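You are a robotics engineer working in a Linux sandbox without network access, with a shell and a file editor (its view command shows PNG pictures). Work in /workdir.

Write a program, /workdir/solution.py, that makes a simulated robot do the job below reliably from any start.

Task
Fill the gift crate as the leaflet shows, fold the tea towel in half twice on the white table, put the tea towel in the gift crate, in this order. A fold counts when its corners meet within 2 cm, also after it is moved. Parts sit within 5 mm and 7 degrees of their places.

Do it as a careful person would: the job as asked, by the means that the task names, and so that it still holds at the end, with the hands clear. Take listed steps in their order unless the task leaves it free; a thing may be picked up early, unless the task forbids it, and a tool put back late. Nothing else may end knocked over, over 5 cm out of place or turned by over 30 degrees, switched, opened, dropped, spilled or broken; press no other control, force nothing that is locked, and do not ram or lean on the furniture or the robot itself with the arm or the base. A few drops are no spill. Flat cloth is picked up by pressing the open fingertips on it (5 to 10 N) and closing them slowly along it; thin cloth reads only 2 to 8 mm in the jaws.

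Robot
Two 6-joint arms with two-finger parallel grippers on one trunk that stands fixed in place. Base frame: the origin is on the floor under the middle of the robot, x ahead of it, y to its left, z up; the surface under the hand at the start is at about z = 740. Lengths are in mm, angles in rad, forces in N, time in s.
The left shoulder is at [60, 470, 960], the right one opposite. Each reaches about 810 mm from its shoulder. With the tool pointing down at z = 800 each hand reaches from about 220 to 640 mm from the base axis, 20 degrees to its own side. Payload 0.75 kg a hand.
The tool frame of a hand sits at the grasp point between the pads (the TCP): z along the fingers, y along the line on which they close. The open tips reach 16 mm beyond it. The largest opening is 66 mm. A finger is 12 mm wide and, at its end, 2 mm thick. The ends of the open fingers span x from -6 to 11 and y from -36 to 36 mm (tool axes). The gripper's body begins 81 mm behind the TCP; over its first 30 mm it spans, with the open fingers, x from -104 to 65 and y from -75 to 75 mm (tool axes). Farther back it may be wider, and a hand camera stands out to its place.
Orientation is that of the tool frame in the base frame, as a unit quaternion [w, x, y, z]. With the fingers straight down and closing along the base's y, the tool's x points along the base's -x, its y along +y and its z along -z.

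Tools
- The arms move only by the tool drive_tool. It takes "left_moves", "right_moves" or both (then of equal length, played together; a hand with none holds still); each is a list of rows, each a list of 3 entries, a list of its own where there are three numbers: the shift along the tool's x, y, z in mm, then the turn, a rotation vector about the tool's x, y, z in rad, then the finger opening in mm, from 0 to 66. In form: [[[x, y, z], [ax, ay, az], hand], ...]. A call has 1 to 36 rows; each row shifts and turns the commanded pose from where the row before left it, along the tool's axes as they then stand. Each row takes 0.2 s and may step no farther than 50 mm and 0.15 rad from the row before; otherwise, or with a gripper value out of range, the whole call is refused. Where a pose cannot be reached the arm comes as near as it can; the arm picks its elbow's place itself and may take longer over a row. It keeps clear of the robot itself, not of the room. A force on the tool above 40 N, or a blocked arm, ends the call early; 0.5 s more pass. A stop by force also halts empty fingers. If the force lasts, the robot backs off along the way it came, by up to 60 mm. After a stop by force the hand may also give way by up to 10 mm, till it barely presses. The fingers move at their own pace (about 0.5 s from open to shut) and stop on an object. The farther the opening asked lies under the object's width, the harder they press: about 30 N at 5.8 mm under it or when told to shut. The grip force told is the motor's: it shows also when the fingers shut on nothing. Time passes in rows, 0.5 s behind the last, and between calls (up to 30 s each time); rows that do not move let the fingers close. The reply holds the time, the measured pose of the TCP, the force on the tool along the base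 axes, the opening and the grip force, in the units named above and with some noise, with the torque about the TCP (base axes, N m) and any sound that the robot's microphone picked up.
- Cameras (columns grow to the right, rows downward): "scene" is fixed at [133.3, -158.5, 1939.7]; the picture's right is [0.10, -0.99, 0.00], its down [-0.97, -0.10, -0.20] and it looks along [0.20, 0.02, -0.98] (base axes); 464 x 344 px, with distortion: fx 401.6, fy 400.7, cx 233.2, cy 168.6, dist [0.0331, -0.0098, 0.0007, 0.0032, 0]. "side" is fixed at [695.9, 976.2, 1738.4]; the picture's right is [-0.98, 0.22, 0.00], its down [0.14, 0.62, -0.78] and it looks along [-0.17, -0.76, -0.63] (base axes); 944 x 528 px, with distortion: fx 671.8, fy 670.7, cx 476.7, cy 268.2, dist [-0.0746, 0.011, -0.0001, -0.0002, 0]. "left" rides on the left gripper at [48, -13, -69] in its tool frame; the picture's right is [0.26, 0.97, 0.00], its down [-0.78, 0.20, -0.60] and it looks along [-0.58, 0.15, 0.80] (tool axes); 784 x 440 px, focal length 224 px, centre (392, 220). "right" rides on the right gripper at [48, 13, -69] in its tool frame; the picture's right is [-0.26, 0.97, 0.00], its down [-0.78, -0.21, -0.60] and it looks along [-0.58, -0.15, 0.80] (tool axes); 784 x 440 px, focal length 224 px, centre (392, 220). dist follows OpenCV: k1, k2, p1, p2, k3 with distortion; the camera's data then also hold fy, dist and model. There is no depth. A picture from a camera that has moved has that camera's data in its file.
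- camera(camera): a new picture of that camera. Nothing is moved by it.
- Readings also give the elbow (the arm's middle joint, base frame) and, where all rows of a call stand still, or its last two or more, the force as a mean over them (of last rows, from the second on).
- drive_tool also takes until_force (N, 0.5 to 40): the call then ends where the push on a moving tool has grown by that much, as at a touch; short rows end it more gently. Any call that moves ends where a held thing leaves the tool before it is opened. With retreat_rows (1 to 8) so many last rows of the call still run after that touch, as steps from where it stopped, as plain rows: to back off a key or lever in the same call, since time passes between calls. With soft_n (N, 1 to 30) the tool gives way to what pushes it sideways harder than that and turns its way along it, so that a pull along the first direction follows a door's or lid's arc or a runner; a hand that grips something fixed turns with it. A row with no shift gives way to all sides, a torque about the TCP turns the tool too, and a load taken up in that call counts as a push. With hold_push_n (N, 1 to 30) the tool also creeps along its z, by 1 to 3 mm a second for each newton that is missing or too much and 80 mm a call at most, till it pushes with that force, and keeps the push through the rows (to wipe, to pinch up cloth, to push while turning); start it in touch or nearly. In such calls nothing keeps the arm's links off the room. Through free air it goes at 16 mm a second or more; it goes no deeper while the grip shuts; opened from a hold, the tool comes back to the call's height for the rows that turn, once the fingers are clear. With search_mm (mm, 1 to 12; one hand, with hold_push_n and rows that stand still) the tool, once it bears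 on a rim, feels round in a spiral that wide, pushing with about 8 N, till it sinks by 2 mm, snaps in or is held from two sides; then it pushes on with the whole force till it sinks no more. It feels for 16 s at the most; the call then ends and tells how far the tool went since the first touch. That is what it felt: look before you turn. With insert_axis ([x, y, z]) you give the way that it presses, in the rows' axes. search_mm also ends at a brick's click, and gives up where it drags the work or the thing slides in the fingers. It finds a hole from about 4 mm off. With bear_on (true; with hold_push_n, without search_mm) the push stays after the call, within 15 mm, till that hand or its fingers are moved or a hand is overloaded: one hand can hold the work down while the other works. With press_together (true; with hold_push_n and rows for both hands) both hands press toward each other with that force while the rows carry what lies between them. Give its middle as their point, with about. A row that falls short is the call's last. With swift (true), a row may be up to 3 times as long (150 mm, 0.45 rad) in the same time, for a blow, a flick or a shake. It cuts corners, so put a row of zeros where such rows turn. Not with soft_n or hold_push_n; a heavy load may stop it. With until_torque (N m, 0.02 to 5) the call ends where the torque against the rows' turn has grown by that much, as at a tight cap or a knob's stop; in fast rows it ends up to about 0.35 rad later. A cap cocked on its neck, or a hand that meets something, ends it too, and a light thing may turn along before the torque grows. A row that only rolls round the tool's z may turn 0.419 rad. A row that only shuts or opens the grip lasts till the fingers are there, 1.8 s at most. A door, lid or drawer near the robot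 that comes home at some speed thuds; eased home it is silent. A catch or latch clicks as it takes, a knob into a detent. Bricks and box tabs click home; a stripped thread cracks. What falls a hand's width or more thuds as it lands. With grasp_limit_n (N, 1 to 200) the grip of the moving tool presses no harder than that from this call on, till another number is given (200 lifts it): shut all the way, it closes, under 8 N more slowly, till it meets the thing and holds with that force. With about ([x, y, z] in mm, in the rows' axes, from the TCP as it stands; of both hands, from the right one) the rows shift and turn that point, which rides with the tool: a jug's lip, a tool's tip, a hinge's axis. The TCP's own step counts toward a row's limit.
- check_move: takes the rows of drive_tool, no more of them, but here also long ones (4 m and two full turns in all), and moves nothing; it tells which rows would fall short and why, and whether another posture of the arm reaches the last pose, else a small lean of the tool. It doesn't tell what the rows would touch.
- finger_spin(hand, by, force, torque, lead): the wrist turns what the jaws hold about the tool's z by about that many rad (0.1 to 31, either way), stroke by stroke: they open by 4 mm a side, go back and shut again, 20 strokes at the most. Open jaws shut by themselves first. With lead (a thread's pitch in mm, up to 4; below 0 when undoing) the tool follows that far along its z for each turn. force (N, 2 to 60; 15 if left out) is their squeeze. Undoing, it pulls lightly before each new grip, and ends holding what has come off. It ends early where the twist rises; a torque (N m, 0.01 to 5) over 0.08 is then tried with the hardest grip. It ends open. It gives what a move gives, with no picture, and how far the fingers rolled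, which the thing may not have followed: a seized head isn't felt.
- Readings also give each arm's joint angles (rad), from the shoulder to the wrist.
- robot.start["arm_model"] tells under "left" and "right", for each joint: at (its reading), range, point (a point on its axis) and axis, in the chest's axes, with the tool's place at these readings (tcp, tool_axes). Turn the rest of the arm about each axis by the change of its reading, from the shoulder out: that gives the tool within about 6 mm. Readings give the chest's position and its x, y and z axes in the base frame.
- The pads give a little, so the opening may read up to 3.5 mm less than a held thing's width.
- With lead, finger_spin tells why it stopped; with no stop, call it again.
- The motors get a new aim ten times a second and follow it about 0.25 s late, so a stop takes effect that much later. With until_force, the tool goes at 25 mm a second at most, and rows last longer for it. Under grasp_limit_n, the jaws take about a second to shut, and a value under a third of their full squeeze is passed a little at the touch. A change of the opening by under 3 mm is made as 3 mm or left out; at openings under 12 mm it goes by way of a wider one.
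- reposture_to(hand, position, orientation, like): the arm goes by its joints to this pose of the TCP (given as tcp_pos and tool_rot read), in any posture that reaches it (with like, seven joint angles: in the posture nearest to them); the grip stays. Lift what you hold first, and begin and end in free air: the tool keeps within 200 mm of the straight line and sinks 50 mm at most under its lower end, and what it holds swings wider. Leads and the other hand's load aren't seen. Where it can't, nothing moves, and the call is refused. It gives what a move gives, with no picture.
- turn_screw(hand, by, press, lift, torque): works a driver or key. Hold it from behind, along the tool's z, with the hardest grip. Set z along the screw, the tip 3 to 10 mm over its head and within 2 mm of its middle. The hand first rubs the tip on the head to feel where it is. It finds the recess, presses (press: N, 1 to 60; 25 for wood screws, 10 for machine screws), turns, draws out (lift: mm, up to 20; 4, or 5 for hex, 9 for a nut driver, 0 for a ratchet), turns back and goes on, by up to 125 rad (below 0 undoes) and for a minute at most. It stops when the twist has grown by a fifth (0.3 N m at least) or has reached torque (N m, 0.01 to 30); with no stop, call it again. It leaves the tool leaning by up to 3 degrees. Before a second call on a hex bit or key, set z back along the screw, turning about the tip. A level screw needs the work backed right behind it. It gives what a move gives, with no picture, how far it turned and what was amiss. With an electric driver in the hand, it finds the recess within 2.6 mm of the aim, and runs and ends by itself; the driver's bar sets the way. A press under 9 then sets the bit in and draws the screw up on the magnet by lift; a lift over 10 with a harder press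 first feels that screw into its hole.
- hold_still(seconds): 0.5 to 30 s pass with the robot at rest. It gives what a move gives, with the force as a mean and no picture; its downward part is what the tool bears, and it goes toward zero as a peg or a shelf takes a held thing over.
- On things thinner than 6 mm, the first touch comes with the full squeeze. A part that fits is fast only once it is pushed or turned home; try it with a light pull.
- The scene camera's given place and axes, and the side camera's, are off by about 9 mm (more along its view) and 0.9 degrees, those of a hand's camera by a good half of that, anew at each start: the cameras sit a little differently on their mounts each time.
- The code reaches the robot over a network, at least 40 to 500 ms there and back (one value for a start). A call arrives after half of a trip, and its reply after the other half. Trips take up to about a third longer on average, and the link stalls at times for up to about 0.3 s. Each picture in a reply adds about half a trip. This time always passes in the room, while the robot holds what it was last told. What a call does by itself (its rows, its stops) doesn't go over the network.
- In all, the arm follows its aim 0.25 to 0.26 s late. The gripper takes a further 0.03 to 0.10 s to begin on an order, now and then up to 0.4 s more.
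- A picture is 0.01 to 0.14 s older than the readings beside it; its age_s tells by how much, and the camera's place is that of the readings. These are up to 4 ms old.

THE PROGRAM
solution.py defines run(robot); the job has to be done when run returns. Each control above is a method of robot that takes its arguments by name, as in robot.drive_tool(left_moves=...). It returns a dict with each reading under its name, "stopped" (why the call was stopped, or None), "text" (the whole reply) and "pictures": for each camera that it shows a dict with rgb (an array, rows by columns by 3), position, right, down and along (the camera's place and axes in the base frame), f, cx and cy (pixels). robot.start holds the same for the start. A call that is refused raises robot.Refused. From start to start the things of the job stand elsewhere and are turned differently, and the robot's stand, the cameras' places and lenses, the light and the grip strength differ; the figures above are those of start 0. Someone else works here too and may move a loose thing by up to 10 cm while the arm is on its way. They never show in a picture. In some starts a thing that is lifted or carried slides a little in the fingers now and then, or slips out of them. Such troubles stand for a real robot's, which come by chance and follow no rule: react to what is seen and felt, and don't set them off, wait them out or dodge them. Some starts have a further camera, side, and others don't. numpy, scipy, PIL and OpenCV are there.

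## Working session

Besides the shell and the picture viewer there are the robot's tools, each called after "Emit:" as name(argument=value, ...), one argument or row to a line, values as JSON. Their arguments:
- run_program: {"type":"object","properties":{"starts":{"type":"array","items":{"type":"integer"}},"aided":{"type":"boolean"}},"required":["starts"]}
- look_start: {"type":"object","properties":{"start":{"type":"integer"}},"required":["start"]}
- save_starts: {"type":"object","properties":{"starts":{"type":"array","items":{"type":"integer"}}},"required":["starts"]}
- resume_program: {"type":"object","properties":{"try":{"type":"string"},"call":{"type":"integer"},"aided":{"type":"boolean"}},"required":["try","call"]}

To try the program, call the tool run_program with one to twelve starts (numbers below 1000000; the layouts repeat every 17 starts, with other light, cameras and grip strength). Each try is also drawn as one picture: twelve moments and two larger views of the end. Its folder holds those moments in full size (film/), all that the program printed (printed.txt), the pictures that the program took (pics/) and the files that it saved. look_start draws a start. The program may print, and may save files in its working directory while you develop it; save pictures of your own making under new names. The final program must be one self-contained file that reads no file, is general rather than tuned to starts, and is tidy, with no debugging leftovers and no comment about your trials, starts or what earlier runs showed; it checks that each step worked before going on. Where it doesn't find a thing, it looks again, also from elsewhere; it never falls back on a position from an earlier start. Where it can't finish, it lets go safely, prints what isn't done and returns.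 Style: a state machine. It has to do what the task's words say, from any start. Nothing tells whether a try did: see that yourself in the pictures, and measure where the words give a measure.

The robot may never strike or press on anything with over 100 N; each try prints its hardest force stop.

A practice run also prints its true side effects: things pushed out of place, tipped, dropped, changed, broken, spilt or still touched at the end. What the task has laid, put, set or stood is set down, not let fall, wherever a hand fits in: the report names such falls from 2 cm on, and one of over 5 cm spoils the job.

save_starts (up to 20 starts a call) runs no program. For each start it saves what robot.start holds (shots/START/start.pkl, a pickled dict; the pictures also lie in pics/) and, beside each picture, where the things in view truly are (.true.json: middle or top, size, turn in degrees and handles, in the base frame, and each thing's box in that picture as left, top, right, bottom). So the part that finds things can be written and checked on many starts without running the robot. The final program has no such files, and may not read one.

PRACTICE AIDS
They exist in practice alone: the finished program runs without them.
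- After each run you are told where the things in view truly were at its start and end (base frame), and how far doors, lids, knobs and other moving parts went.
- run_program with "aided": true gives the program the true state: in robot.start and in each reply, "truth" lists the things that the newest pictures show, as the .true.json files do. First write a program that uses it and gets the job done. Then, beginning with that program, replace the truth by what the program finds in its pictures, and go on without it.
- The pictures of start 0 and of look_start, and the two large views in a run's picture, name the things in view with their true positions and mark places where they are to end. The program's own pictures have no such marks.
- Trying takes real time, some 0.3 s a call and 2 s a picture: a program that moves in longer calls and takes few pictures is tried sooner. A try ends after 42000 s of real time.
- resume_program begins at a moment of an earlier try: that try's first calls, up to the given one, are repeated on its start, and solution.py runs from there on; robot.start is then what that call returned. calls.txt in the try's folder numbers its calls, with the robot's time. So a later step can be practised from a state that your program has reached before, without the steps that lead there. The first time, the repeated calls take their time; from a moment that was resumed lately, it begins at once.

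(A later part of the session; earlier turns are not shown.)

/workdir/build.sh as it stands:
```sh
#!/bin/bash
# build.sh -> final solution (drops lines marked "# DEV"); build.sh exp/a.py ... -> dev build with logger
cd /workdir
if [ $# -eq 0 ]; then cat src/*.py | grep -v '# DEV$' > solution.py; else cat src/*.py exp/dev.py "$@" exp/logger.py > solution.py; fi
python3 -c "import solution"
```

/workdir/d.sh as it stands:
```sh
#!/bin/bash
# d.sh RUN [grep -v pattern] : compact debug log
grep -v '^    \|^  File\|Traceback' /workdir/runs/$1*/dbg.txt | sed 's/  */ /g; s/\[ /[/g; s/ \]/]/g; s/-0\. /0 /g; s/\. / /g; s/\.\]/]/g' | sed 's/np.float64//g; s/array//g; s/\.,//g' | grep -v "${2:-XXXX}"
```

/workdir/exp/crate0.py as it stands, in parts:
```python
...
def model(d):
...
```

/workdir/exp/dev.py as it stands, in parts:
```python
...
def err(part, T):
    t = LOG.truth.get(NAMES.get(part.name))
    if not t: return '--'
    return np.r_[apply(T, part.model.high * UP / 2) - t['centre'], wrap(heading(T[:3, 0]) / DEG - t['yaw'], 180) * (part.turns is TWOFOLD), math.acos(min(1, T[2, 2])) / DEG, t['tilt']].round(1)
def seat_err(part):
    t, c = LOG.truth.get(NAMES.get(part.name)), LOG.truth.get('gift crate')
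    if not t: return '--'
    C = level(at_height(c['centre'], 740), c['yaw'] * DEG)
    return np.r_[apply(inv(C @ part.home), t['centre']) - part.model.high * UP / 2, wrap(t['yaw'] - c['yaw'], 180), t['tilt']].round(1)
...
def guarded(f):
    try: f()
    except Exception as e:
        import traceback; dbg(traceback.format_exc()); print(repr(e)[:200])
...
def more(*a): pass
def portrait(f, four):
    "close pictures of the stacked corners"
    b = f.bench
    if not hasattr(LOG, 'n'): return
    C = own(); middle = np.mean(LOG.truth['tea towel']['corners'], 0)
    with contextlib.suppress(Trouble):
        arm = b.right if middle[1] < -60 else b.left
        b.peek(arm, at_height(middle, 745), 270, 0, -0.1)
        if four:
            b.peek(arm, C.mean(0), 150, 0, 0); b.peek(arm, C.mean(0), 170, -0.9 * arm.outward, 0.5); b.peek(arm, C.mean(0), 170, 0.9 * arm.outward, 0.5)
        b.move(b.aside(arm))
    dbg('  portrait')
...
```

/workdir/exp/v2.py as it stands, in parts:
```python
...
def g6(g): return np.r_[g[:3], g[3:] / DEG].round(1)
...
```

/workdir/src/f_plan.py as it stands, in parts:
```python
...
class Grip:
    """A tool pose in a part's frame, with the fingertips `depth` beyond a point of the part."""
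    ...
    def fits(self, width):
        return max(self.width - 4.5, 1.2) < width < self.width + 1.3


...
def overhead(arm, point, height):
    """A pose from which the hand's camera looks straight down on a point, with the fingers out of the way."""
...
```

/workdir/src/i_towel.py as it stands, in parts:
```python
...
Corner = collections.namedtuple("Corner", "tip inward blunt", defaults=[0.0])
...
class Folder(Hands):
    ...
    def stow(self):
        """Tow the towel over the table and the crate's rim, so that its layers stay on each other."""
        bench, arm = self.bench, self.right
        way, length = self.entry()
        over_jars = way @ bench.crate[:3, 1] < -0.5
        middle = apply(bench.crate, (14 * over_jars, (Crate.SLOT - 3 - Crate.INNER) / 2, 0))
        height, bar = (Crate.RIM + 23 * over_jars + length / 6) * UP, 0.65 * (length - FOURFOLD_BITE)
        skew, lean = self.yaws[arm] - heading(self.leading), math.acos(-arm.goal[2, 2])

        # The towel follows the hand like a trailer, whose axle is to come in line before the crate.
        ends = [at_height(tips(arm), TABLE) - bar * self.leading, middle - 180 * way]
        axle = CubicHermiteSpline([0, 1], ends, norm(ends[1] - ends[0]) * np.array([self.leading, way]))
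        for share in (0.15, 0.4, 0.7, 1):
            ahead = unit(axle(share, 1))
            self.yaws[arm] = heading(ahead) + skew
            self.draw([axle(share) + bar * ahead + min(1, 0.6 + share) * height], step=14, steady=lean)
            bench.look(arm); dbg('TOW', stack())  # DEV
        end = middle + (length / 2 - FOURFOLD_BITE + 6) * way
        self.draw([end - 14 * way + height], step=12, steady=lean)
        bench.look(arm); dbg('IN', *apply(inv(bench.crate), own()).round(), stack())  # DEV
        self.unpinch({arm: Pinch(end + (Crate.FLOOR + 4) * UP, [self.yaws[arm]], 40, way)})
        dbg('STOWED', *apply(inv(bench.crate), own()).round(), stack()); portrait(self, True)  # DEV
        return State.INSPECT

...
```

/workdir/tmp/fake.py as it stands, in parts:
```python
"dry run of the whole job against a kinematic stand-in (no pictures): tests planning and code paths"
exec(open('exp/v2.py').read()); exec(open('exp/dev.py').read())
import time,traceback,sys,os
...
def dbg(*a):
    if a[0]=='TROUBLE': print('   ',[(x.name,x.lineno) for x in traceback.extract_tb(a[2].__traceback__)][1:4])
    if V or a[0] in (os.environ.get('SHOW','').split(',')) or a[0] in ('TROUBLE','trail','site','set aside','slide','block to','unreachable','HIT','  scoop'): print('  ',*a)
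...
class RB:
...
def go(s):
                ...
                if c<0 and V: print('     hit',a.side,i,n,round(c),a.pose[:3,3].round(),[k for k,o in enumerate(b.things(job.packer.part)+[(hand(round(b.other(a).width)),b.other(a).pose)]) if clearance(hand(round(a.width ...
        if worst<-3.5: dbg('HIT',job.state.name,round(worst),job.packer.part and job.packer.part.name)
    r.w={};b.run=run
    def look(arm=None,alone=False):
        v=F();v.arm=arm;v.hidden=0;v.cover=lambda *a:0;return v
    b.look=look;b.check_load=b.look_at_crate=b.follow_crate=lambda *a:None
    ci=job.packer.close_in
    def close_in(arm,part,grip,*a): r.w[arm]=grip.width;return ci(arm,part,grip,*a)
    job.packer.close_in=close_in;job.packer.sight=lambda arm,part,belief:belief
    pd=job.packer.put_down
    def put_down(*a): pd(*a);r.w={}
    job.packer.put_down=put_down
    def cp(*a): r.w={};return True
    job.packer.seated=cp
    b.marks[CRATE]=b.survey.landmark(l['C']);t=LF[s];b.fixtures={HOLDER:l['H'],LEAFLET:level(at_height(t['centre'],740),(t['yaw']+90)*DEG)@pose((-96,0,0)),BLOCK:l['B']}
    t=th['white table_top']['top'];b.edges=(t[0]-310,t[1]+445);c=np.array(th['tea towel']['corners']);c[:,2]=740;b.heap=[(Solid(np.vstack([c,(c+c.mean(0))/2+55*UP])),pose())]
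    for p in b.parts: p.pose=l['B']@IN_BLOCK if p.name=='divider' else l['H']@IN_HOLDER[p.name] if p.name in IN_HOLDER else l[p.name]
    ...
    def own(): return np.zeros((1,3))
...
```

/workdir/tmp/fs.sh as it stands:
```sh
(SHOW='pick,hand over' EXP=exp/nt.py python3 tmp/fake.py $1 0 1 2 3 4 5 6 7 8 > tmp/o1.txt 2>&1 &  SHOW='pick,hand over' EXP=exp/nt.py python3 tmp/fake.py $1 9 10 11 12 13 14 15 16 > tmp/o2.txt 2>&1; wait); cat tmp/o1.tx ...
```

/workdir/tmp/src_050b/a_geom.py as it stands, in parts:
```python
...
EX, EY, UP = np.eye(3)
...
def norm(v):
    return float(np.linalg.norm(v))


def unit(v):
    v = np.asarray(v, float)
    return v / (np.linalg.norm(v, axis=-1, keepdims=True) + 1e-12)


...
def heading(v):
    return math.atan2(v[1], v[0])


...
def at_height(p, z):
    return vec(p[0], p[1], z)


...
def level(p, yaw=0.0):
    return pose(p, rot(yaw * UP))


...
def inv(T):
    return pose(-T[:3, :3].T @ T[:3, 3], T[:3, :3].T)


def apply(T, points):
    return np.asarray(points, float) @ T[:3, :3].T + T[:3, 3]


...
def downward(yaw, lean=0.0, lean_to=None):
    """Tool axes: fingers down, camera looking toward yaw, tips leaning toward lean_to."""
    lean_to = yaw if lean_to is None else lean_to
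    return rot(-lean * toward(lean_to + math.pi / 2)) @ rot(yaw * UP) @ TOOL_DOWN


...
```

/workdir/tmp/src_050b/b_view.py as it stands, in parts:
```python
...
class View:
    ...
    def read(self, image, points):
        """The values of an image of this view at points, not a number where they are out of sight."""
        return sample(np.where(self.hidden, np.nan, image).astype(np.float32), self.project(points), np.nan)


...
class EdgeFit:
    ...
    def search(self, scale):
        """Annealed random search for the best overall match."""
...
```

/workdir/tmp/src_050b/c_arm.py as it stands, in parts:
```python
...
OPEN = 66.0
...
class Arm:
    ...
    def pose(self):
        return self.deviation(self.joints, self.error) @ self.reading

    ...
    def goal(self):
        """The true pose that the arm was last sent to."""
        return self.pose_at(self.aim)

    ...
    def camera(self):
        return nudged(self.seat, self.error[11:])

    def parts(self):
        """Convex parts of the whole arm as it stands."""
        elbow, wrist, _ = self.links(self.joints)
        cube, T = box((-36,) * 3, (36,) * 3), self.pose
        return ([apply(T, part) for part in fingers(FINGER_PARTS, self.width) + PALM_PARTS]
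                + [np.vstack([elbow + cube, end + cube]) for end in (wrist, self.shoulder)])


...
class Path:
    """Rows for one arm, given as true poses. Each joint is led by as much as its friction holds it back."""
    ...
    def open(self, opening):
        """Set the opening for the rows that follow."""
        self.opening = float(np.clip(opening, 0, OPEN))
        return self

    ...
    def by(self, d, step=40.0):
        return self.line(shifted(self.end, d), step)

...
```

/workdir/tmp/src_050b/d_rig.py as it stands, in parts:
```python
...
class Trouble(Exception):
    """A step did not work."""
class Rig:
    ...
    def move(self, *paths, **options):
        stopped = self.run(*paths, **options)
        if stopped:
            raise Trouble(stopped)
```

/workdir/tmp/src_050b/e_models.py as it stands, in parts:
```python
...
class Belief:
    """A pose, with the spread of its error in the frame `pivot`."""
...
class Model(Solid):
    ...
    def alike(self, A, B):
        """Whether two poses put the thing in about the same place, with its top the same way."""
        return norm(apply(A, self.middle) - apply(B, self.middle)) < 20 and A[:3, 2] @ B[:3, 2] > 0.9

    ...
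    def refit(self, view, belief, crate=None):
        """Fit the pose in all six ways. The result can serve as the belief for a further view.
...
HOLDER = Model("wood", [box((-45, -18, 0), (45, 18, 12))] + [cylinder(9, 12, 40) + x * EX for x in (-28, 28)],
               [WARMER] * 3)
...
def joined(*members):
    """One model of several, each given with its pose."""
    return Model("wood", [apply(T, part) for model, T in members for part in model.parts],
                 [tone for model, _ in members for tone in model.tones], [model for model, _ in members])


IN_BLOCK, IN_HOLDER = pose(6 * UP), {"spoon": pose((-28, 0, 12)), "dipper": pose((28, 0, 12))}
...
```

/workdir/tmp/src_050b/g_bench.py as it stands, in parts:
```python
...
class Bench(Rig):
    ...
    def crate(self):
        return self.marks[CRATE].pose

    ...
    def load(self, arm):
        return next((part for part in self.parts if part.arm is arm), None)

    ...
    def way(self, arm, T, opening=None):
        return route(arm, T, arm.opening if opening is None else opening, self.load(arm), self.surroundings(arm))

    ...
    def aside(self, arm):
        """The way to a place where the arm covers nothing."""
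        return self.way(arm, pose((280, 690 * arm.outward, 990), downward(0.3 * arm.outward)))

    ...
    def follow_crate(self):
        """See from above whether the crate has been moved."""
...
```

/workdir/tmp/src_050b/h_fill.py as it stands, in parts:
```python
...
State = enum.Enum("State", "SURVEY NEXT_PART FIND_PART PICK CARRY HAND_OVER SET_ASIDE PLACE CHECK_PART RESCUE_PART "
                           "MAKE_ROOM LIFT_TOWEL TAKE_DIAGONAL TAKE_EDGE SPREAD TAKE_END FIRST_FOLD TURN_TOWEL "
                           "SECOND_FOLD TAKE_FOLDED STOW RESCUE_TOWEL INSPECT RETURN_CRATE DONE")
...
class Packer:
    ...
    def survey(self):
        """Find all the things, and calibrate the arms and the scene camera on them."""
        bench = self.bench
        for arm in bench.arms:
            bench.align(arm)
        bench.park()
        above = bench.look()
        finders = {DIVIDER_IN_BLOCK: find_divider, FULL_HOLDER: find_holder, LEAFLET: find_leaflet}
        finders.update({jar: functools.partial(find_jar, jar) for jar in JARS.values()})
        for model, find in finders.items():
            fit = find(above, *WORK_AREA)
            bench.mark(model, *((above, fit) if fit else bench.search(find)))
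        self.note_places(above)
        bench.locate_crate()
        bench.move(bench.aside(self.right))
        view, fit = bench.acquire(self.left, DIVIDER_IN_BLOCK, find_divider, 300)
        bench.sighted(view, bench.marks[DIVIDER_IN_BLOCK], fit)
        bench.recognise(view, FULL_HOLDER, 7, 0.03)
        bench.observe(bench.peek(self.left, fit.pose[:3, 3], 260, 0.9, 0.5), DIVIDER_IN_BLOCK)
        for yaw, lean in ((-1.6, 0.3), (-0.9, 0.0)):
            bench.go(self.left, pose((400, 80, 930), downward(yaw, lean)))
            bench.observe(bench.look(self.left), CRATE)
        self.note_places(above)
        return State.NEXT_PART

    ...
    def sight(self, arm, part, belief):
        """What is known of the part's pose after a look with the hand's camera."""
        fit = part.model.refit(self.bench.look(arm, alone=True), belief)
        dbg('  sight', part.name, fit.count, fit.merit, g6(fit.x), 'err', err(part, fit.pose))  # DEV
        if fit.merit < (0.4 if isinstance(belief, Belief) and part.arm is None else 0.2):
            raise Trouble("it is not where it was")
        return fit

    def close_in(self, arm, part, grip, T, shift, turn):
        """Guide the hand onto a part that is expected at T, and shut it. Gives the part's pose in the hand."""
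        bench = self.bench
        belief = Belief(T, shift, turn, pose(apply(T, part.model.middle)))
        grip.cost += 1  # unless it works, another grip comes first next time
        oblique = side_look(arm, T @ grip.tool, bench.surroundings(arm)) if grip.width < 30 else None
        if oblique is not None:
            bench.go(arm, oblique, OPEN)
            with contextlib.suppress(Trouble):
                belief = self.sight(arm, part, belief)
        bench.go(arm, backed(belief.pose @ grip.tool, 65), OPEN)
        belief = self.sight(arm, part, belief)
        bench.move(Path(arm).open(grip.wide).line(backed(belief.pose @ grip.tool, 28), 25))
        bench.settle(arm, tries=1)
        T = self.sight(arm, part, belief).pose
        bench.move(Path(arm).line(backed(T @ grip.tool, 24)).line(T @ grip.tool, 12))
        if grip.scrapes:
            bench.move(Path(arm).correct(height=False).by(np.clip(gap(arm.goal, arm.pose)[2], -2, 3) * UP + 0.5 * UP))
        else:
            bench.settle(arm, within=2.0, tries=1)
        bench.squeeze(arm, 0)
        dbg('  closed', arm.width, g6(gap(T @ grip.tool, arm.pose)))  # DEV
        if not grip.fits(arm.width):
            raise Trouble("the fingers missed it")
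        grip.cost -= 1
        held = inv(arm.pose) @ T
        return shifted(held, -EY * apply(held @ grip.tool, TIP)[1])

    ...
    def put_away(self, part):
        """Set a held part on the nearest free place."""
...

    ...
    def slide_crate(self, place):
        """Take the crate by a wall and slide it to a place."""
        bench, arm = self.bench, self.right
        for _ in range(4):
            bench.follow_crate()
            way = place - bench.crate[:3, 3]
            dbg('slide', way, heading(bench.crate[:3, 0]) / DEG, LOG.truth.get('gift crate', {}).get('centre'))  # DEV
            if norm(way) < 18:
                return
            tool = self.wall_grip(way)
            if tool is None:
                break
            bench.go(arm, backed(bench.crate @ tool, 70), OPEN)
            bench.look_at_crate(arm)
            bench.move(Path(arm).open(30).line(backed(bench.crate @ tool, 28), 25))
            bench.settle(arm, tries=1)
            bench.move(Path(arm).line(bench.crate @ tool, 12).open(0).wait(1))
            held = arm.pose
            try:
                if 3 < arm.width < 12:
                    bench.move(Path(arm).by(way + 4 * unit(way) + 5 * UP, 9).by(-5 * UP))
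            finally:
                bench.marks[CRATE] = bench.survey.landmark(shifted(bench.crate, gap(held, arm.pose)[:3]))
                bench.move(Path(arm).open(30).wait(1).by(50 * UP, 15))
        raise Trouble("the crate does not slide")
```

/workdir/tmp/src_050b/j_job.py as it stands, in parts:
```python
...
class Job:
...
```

```bash
cd /workdir; ./d.sh 050_start141 ' off \|route\|lead' | awk -F'[][ ]' '$2>=261 && $2<=268' | cut -c1-170; grep -h "verify .* jar" runs/050*/dbg.txt runs/049*/dbg.txt | python3 -c "
import sys,re,numpy as np
R=[]
for l in sys.stdin:
    m=re.search(r'verify (\w+) jar right (\d+) ([\d.]+) \[(.*?)\] true \[(.*?)\]',l)
    if m and int(m[2])>14 and float(m[3])>.6:
        a=np.array(m[4].split(),float);b=np.array(m[5].split(),float);R.append([*a[:2],*b[:2]])
R=np.array(R);print(len(R),'true mean',R[:,2:].mean(0),'sd',R[:,2:].std(0),'diff mean',(R[:,:2]-R[:,2:]).mean(0),'sd',(R[:,:2]-R[:,2:]).std(0));print(np.sort(np.hypot(*R[:,2:].T))[-12:],np.sort(np.hypot(*R[:,:2].T))[-12:])
"
```

```text
[261 321s] follow [-0.1 -3.9 1.1 -2.5 -1.5 -0.3]
[261 321s] == CHECK_PART
[262 321s] crate right 8 0.36 [0.7 -0.8 0.1 -0.1 -0.3 -0.1]
[262 321s] verify green jar right 0 0.0 [0 0 0 0 0 -0] true [5 -3.8 -0.5 -69 0]
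[264 324s] crate right 26 0.73 [-0.4 0.6 -0.6 -0.2 -0.3 0.1]
[266 326s] crate right 51 0.63 [0.1 -1 -0.1 0.3 0 -0.1]
[266 326s] verify green jar right 21 0.82 [1.3 -1.4 -2.5 0 0.1 0] true [5 -3.8 -0.5 -69 0]
[266 326s] verify green jar right 7 0.98 [3.3 -2.7 0.7 0 0.1 0] true [5 -3.8 -0.5 -69 0]
[266 326s] == NEXT_PART
[266 326s] == PICK
[266 326s] pick spoon left [5 3 47]/75/w7
[268 332s] sight spoon 47 0.72 [-0.1 3.6 -0.6 0.5 -0.7 -0.3] err [-0.8 3.8 -0.7 0.9 0.9 0]
126 true mean [0.14206349 0.87777778] sd [1.65118299 1.77455064] diff mean [0.21428571 0.23015873] sd [0.98751848 0.99197333]
[4.24381903 4.24381903 4.38634244 4.38634244 4.38634244 4.38634244
 5.16139516 5.16139516 5.16139516 5.16139516 5.16139516 6.28012739] [4.74236228 4.88364618 5.02195181 5.07740091 5.10392006 5.12249939
 5.240229   5.45618915 5.50090902 5.74891294 5.98163857 6.89637586]
```

```bash
cd /workdir
./e.sh <<'E'
sub('h_fill','''    def sight(self, arm, part, belief):
        """What is known of the part's pose after a look with the hand's camera."""
        fit = part.model.refit(self.bench.look(arm, alone=True), belief)
''','''    def sight(self, arm, part, belief):
        """What is known of the part's pose after a look with the hand's camera. The holder shows best how far away it is."""
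        view, holder = self.bench.look(arm, alone=True), self.bench.fixtures[HOLDER]
        first = isinstance(belief, Belief)
        if part.name in IN_HOLDER and part.pose is not None and part.model.alike(part.pose, holder @ IN_HOLDER[part.name]):
            stand = level((0, 0, 0), heading(holder[:3, 0]) - heading(belief.pose[:3, 0])) @ inv(IN_HOLDER[part.name])
            belief = joined((HOLDER, stand), (part.model, pose())).refit(view, belief)
        fit = part.model.refit(view, belief)
''')
sub('h_fill','(0.4 if isinstance(belief, Belief) and part.arm is None else 0.2)','(0.4 if first and part.arm is None else 0.2)')
sub('h_fill','''        if not grip.fits(arm.width):
            raise Trouble("the fingers missed it")''','''        if not grip.fits(arm.width) or arm.width < 0.6 * grip.width:
            raise Trouble("the fingers missed it")''')
sub('f_plan','''[Grip((0, 0, z), yaw, lean, 7, 1 + abs(yaw - 90) / 60) for''','''[Grip((0, 0, z), yaw, lean, 7, 1 + abs(yaw - 90) / 60, depth=8) for''')
sub('f_plan','''[Grip((0, 0, z), 0, lean, 7, 1.0, final=False) for''','''[Grip((0, 0, z), 0, lean, 7, 1.0, final=False, depth=8) for''')
sub('f_plan','''[(0, y, 3.5) for y in (15, -5)]''','''[(0, y, 3.5) for y in (15, -5, 35)]''')
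sub('f_plan','''[(0, 5, 6.5)], (90''','''[(0, 5, 6.5), (0, 30, 5)], (90''')
sub('g_bench','''        """The way to a place where the arm covers nothing."""
        return self.way(arm, pose((280, 690 * arm.outward, 990), downward(0.3 * arm.outward)))''','''        """The way to a place where the arm covers nothing; with a load it stays over the table."""
        if self.load(arm) is not None:
            return self.way(arm, pose((340, 300 if arm is self.left else -570, 900), arm.goal[:3, :3]))
        return self.way(arm, pose((280, 690 * arm.outward, 990), downward(0.3 * arm.outward)))''')
E
sed -n 60,200p tmp/fake.py; sed -n 1,216p src/c_arm.py | grep -n "def \|class "; sed -n '/^class Path/,$p' src/c_arm.py
```

```text
    f.corner_in=lambda v,e,r=0:(e,True)
    f.lowest_in=lambda a,g:((a.pose@a.seat)[:3,3],tips(b.other(a))+(30,-20,-(380+10*(s%8))))
    job.state=State.NEXT_PART
    if '-t' in sys.argv:
        for p in b.parts: p.packed=True
    if '-l' in sys.argv:
        rng=np.random.default_rng(s);np0=job.packer.next_part;job.make_room=lambda:State.DONE
        def nxt():
            st=np0();p=job.packer.part
            while p is not None:
                T=level((rng.uniform(290,620),rng.uniform(-450,-0) if 'jar' in p.name else rng.uniform(-300,330),740),rng.uniform(0,6.28))@p.model.lying
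                if at_floor(b.free_space(b.things(p)+b.heap),apply(T,p.model.points)).min()>3: p.pose=T;print('  >',p.name,apply(T,p.model.high*UP/2)[:2].round(),round(heading(T[:3,2])/DEG),round(time.time()-t0));break
            return st
        job.packer.next_part=nxt
        def resc(): p=job.packer.part;p.arm=None;p.packed=True;r.w={};job.mishaps.clear();[setattr(a,'width',66) for a in b.arms];return State.NEXT_PART
        job.packer.rescue_part=resc
    b.park();t0=time.time()
    try: job.run()
    except Exception: print(traceback.format_exc(limit=-3))
    print(s,job.state.name,'sim',r.rows//5,'cpu',round(time.time()-t0),flush=True)
for s in [int(a) for a in sys.argv[1:] if a[0]!='-'] or range(17): go(s)
35:class Arm:
36:    def __init__(self, side, start):
55:    def rest(self):
60:    def read(self, reply):
67:    def links(self, q):
76:    def solve(self, T):
86:    def foot(self, error):
89:    def deviation(self, q, error):
93:    def joints_for(self, T):
97:    def pose_at(self, q):
100:    def strain(self, T):
110:    def between(self, A, B, step, eased=False):
114:        def at(s):
124:    def pose(self):
128:    def goal(self):
133:    def camera(self):
136:    def parts(self):
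144:def fingers(shapes, width):
150:def hand(opening):
154:class Path:
157:    def __init__(self, arm):
162:    def add(self, T):
172:    def correct(self, gain=1.0, height=True):
179:    def open(self, opening):
184:    def wait(self, rows):
189:    def line(self, T, step=40.0, rows=None):
198:    def glide(self, T, point, rows):
207:    def by(self, d, step=40.0):
210:    def swing(self, T, step=100.0):
class Path:
    """Rows for one arm, given as true poses. Each joint is led by as much as its friction holds it back."""

    def __init__(self, arm):
        self.arm, self.rows = arm, []
        self.end, self.opening = arm.goal, arm.opening
        self.trim, self.play, self.wanted = arm.trim, arm.play, arm.aim + arm.trim

    def add(self, T):
        arm = self.arm
        aim = arm.joints_for(T)
        self.play = np.clip(self.play + (aim + self.trim - self.wanted) / 0.0008, -1, 1)
        self.end, self.wanted = T, aim + self.trim
        stretch = norm((T[:3, 3] - 100 * T[:3, 2] - arm.shoulder)[:2]) / 500
        lead = self.play * (FRICTION + stretch * STRETCH_FRICTION) - stretch * STRETCH_SAG
        self.rows.append((arm.links(self.wanted + lead)[2], self.opening, aim, self.trim, self.play))
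        return self

    def correct(self, gain=1.0, height=True):
        """Make up for what the arm stands off its goal; with height false, only sideways."""
        arm = self.arm
        goal = arm.goal if height else pose(at_height(arm.goal[:3, 3], arm.pose[2, 3]), arm.goal[:3, :3])
        self.trim = np.clip(self.trim + gain * (arm.joints_for(goal) - arm.joints_for(arm.pose)), -0.05, 0.05)
        return self

    def open(self, opening):
        """Set the opening for the rows that follow."""
        self.opening = float(np.clip(opening, 0, OPEN))
        return self

    def wait(self, rows):
        for _ in range(rows):
            self.add(self.end)
        return self

    def line(self, T, step=40.0, rows=None):
        """Straight to T, at most `step` mm a row. A correction fades on the way."""
        first, way = self.end, gap(self.end, T)
        rows = rows or math.ceil(max(norm(way[:3]) / step, norm(way[3:]) / min(0.13, step / 150), 1))
        for i in range(rows):
            self.trim = self.trim * (1 - 0.8 * ramp(norm(way[:3]), 70, 130)) ** (1 / rows)
            self.add(nudged(first, way * (i + 1) / rows))
        return self

    def glide(self, T, point, rows):
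        """To T with a point of the tool going straight, and the joints turning about evenly."""
        q0, q1, begin, end = *map(self.arm.joints_for, (self.end, T)), apply(self.end, point), apply(T, point)
        for s in np.arange(1, rows + 1) / rows:
            turned = self.arm.pose_at(q0 + (q1 - q0) * s)
            self.trim = self.trim * (1 - 0.8 * ramp(norm(end - begin), 70, 130)) ** (1 / rows)
            self.add(shifted(turned, begin + (end - begin) * s - apply(turned, point)))
        return self

    def by(self, d, step=40.0):
        return self.line(shifted(self.end, d), step)

    def swing(self, T, step=100.0):
        """To T with all joints turning evenly."""
        track, trim = self.arm.between(self.end, T, step, eased=True), self.trim
        for i, place in enumerate(track, 1):
            self.trim = trim * (1 - i / len(track))
            self.add(place)
        return self
```

```bash
cd /workdir; ./e.sh <<'E'
cut('h_fill','    def sight(self, arm, part, belief):','    def close_in(','''    def sight(self, arm, part, belief, models):
        """What is known of the part's pose after a look with the hand's camera, to which some models are fitted in turn."""
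        view, fit = self.bench.look(arm, alone=True), belief
        for model in models:
            fit = model.refit(view, fit)
        dbg('  sight', part.name, fit.count, fit.merit, g6(fit.x), 'err', err(part, fit.pose))  # DEV
        if fit.merit < (0.4 if isinstance(belief, Belief) and part.arm is None else 0.2):
            raise Trouble("it is not where it was")
        return fit

''')
sub('h_fill','''        bench = self.bench
        belief = Belief(T, shift, turn, pose(apply(T, part.model.middle)))
''','''        bench, holder = self.bench, self.bench.fixtures[HOLDER]
        belief, models = Belief(T, shift, turn, pose(apply(T, part.model.middle))), [part.model]
        if part.name in IN_HOLDER and part.model.alike(T, holder @ IN_HOLDER[part.name]):
            models.insert(0, joined((HOLDER, inv(T) @ holder), (part.model, pose())))  # this shows better how far away it is
''')
import re
s=open('src/h_fill.py').read().replace('self.sight(arm, part, belief)','self.sight(arm, part, belief, models)');open('src/h_fill.py','w').write(s)
sub('g_bench','''        if self.load(arm) is not None:
            return self.way(arm, pose((340, 300 if arm is self.left else -570, 900), arm.goal[:3, :3]))
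        return self.way(arm, pose((280, 690 * arm.outward, 990), downward(0.3 * arm.outward)))''','''        place = (280, 690 * arm.outward, 990) if self.load(arm) is None else (360, 435 * arm.outward - 135, 920)
        return self.way(arm, pose(place, downward(0.3 * arm.outward)))''')
sub('h_fill','''        bench = self.bench
        if part.arm is not None and not part.grip.fits(part.arm.width):
''','''        bench = self.bench
        if part.arm is not None and not part.grip.fits(part.arm.width) and 1.2 < part.arm.width < part.grip.width:
            self.put_away(part)
        if part.arm is not None and not part.grip.fits(part.arm.width):
''')
sub('h_fill','''bench.move(Path(arm).by(way + 4 * unit(way) + 5 * UP, 9).by(-5 * UP))''','''bench.move(Path(arm).by(way + 4 * unit(way) + SLIDE[1] * UP, SLIDE[0]).by(-SLIDE[1] * UP, SLIDE[0]))''')
sub('h_fill','''HOPS = ''','''SLIDE = 2.0, 2.0
HOPS = ''')
E
sed -i 's/job.packer.sight=lambda arm,part,belief:belief/job.packer.sight=lambda arm,part,belief,m:belief/' tmp/fake.py
cat > exp/s1.py <<'E'

import os
K = int((os.getcwd().split('start') + ['0'])[1] or 0)
def make_room(self):
    global SLIDE
    b = self.bench
    b.follow_crate(); home = b.crate[:3, 3].copy()
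    other = home + (-150 if home[1] > -300 else 130) * EY
    V = [(2, 2), (1.2, 0), (4, 0), (2, 0), (4, 5), (1.2, 4)]
    for i in range(6):
        SLIDE = V[(K + i) % 6]
        b.look(); before = [seat_err(p) for p in b.parts[1:5]]
        self.packer.slide_crate(home if i % 2 else other)
        b.look(); after = [seat_err(p) for p in b.parts[1:5]]
        with contextlib.suppress(Exception): dbg('SLID', SLIDE, i % 2, np.linalg.norm(np.subtract(after, before)[:, :2], axis=1).round(1), np.array(after)[:, :2].round().ravel())
    return State.DONE
Job.make_room = make_room
def run(robot): guarded(lambda: Job(robot).run())
E
time bash tmp/fs.sh
```

```text
 spoon left [-7. 4. 47.]/75/w7 [HO 25/w4 3.81]  dipper left [ 8. -0. 47.]/75/w7 [HO 15/w19 4.3] 0 DONE sim 243 cpu 21
 spoon left [ 7. 4. 47.]/75/w7 [HO 25/w4 3.62]  dipper left [ 8. -0. 47.]/75/w7 [HO 25/w19 4.5] 1 DONE sim 235 cpu 15
 spoon left [ 8. -0. 47.]/75/w7 [HO 35/w4 2.49]  dipper left [ 8. -0. 47.]/75/w7 [HO 15/w19 4.2] 2 DONE sim 236 cpu 18
 spoon left [ 7. 2. 47.]/75/w7 [HO 25/w4 3.04]  dipper left [ 8. -0. 47.]/75/w7 [HO 35/w19 3.9] 3 DONE sim 239 cpu 16
 spoon left [ 8. -0. 47.]/75/w7 [HO 25/w4 2.83]  dipper left [ 8. -0. 47.]/75/w7 [HO 15/w19 4.3] 4 DONE sim 248 cpu 13
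 spoon left [ 7. 4. 47.]/75/w7 [HO 25/w4 3.58]  dipper left [ 8. -0. 47.]/75/w7 [HO 35/w19 4.0] 5 DONE sim 242 cpu 12
 purple jar left [ 3. -0. 37.]/35/w44  set aside [430. -8. 740.]  spoon left [ 2. 7. 47.]/75/w7 [HO 25/w20 8.8]  dipper left [ 8. -0. 47.]/75/w7 [HO 35/w19 5.1] 6 DONE sim 267 cpu 8
 spoon left [ 8. -0. 47.]/75/w7 [HO 25/w4 2.59]  dipper left [ 8. -0. 47.]/75/w7 [HO 15/w19 4.2] 7 DONE sim 246 cpu 11
 spoon left [ 7. 4. 47.]/75/w7 [HO 25/w4 3.51]  dipper left [ 8. -0. 47.]/75/w7 [HO 25/w19 4.2] 8 DONE sim 242 cpu 11
 spoon left [ 7. 2. 47.]/75/w7 [HO 25/w4 3.34]  dipper left [ 8. -0. 47.]/75/w7 [HO 15/w19 4.4] 9 DONE sim 250 cpu 18
 spoon left [ 5. 5. 47.]/75/w7 [HO 25/w4 4.31]  dipper left [ 8. -0. 47.]/75/w7 [HO 15/w19 4.4] 10 DONE sim 246 cpu 18
 green jar left [ 3. -0. 37.]/35/w44  set aside [430. 16. 740.]  spoon left [ 7. 2. 47.]/75/w7 [HO 25/w4 3.19]  dipper left [ 8. -0. 47.]/75/w7 [HO 15/w19 4.3] 11 DONE sim 265 cpu 21
 spoon left [ 7. 2. 47.]/75/w7 [HO 25/w4 3.26]  dipper left [ 8. -0. 47.]/75/w7 [HO 15/w19 4.3] 12 DONE sim 249 cpu 16
 spoon left [ 7. 4. 47.]/75/w7 [HO 25/w4 3.55]  dipper left [ 8. -0. 47.]/75/w7 [HO 15/w19 4.2] 13 DONE sim 236 cpu 12
 spoon left [ 7. 2. 47.]/75/w7 [HO 25/w4 3.04]  dipper left [ 8. -0. 47.]/75/w7 [HO 15/w19 4.2] 14 DONE sim 231 cpu 12
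 purple jar left [ 3. -0. 37.]/35/w44  set aside [526. 64. 740.]  spoon left [ 8. -0. 47.]/75/w7 [HO 25/w4 2.52]  dipper left [ 8. -0. 47.]/75/w7 [HO 15/w19 4.2] 15 DONE sim 275 cpu 12
 spoon left [ 7. 4. 47.]/75/w7 [HO 25/w4 3.53]  dipper left [ 8. -0. 47.]/75/w7 [HO 15/w19 4.2] 16 DONE sim 245 cpu 12
real	2m6.886s
user	4m6.049s
sys	0m0.265s
```

```bash
cd /workdir; python - <<'E'
s=open('exp/dev.py').read()
a=s.index('def portrait');b=s.index('ORDER = ')
s=s[:a]+'''def portrait(f, four, crate=False):
    "close pictures of the stacked corners"
    b = f.bench
    if not hasattr(LOG, 'n'): return
    C = own(); middle = at_height(np.mean(LOG.truth['tea towel']['corners'], 0), 745)
    todo = list(zip(b.arms, f.corners))[:2 - four]
    if crate: todo = [(b.right, Corner(at_height(C.mean(0), 750), unit(at_height(middle - C.mean(0), 0))))]
    with contextlib.suppress(Trouble):
        for arm, c in todo:
            for point, h in ((middle, 270), (c.tip + 55 * c.inward, 230), (c.tip + 45 * c.inward, 165))[arm is b.right and not crate:3 - crate]:
                b.go(arm, overhead(arm, point, h), OPEN); b.look(arm); dbg('  portrait', 'crate' if crate else 'F2' if four else 'F1', arm.side, h, c.tip.round(), c.inward)
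            b.move(b.aside(arm))
'''+s[b:]
open('exp/dev.py','w').write(s)
s=open('src/i_towel.py').read().replace("portrait(self, True)  # DEV","portrait(self, True, True)  # DEV");open('src/i_towel.py','w').write(s)
E
cat > exp/s1.py <<'E'

import os
K = int((os.getcwd().split('start') + ['0'])[1] or 0)
CYCLE = [0]; CYCLES = 2
_take_folded, _make_room = Folder.take_folded, Job.make_room
def make_room(self):
    global SLIDE
    b = self.bench
    if hasattr(LOG, 'n') and not CYCLE[1:]:
        CYCLE.append(1)
        b.follow_crate(); home = b.crate[:3, 3].copy()
        other = home + (-150 if home[1] > -300 else 130) * EY
        V = [(2, 2), (1.2, 0), (4, 0), (2, 0), (4, 5), (1.2, 4)]
        for i in range(4):
            SLIDE = V[(K + i) % 6]
            b.look(); before = [seat_err(p) for p in b.parts[1:5]]
            self.packer.slide_crate(home if i % 2 else other)
            b.look(); after = [seat_err(p) for p in b.parts[1:5]]
            with contextlib.suppress(Exception): dbg('SLID', SLIDE, i % 2, np.linalg.norm(np.subtract(after, before)[:, :2], axis=1).round(1), np.array(after)[:, :2].round().ravel())
    SLIDE = 2, 0
    return _make_room(self)
def take_folded(self):
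    CYCLE[0] += 1
    return State.LIFT_TOWEL if CYCLE[0] < CYCLES else _take_folded(self)
Job.make_room, Folder.take_folded = make_room, take_folded
def run(robot): guarded(lambda: Job(robot).run())
E
(EXP=exp/s1.py python tmp/fake.py -t 0 1 2 3 4 5 6 7 8 > tmp/o1.txt 2>&1 & EXP=exp/s1.py python tmp/fake.py -t 9 10 11 12 13 14 15 16 > tmp/o2.txt 2>&1; wait); cat tmp/o1.txt tmp/o2.txt | grep -v "site\|slide\|HIT MAKE\|HIT RETURN\|The crate is" | cut -c1-200
```

```text
0 DONE sim 468 cpu 11
1 DONE sim 302 cpu 7
2 DONE sim 283 cpu 7
3 DONE sim 258 cpu 6
4 DONE sim 293 cpu 7
5 DONE sim 314 cpu 7
6 DONE sim 253 cpu 7
7 DONE sim 317 cpu 7
8 DONE sim 287 cpu 7
9 DONE sim 464 cpu 11
10 DONE sim 253 cpu 6
11 DONE sim 307 cpu 6
12 DONE sim 294 cpu 6
13 DONE sim 253 cpu 7
14 DONE sim 251 cpu 7
15 DONE sim 318 cpu 7
16 DONE sim 296 cpu 7
```

```bash
cd /workdir; SHOW='==' EXP=exp/s1.py python tmp/fake.py -t 0 | tr -s ' \n' ' ' | cut -c1-1200; echo; SHOW='==' EXP=exp/s1.py python tmp/fake.py -t 3 | tr -s ' \n' ' ' | cut -c1-800
```

```text
 == NEXT_PART == MAKE_ROOM site [ 260. -100. 740.] 233.96179403673304 -341.6990864880413 == LIFT_TOWEL == TAKE_DIAGONAL == TAKE_EDGE == SPREAD == TAKE_END == SPREAD == FIRST_FOLD == TURN_TOWEL == SECOND_FOLD == TAKE_FOLDED == LIFT_TOWEL == TAKE_DIAGONAL == TAKE_EDGE == SPREAD == TAKE_END == SPREAD == FIRST_FOLD == TURN_TOWEL == SECOND_FOLD == TAKE_FOLDED == STOW == INSPECT == RETURN_CRATE The crate is filled, and the folded towel lies in it. 0 DONE sim 468 cpu 11 

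 == NEXT_PART == MAKE_ROOM site [310. 0. 740.] 349.51920611726615 -220.69908648804127 == LIFT_TOWEL == TAKE_DIAGONAL == TAKE_EDGE == SPREAD == TAKE_END == SPREAD == FIRST_FOLD == TURN_TOWEL == SECOND_FOLD == TAKE_FOLDED == LIFT_TOWEL == TAKE_DIAGONAL == TAKE_EDGE == SPREAD == TAKE_END == SPREAD == FIRST_FOLD == TURN_TOWEL == SECOND_FOLD == TAKE_FOLDED == STOW == INSPECT == RETURN_CRATE The crate is filled, and the folded towel lies in it. 3 DONE sim 471 cpu 12 
```

```bash
cd /workdir; ./build.sh exp/s1.py; python -m py_compile solution.py && echo ok
```

```text
ok
```

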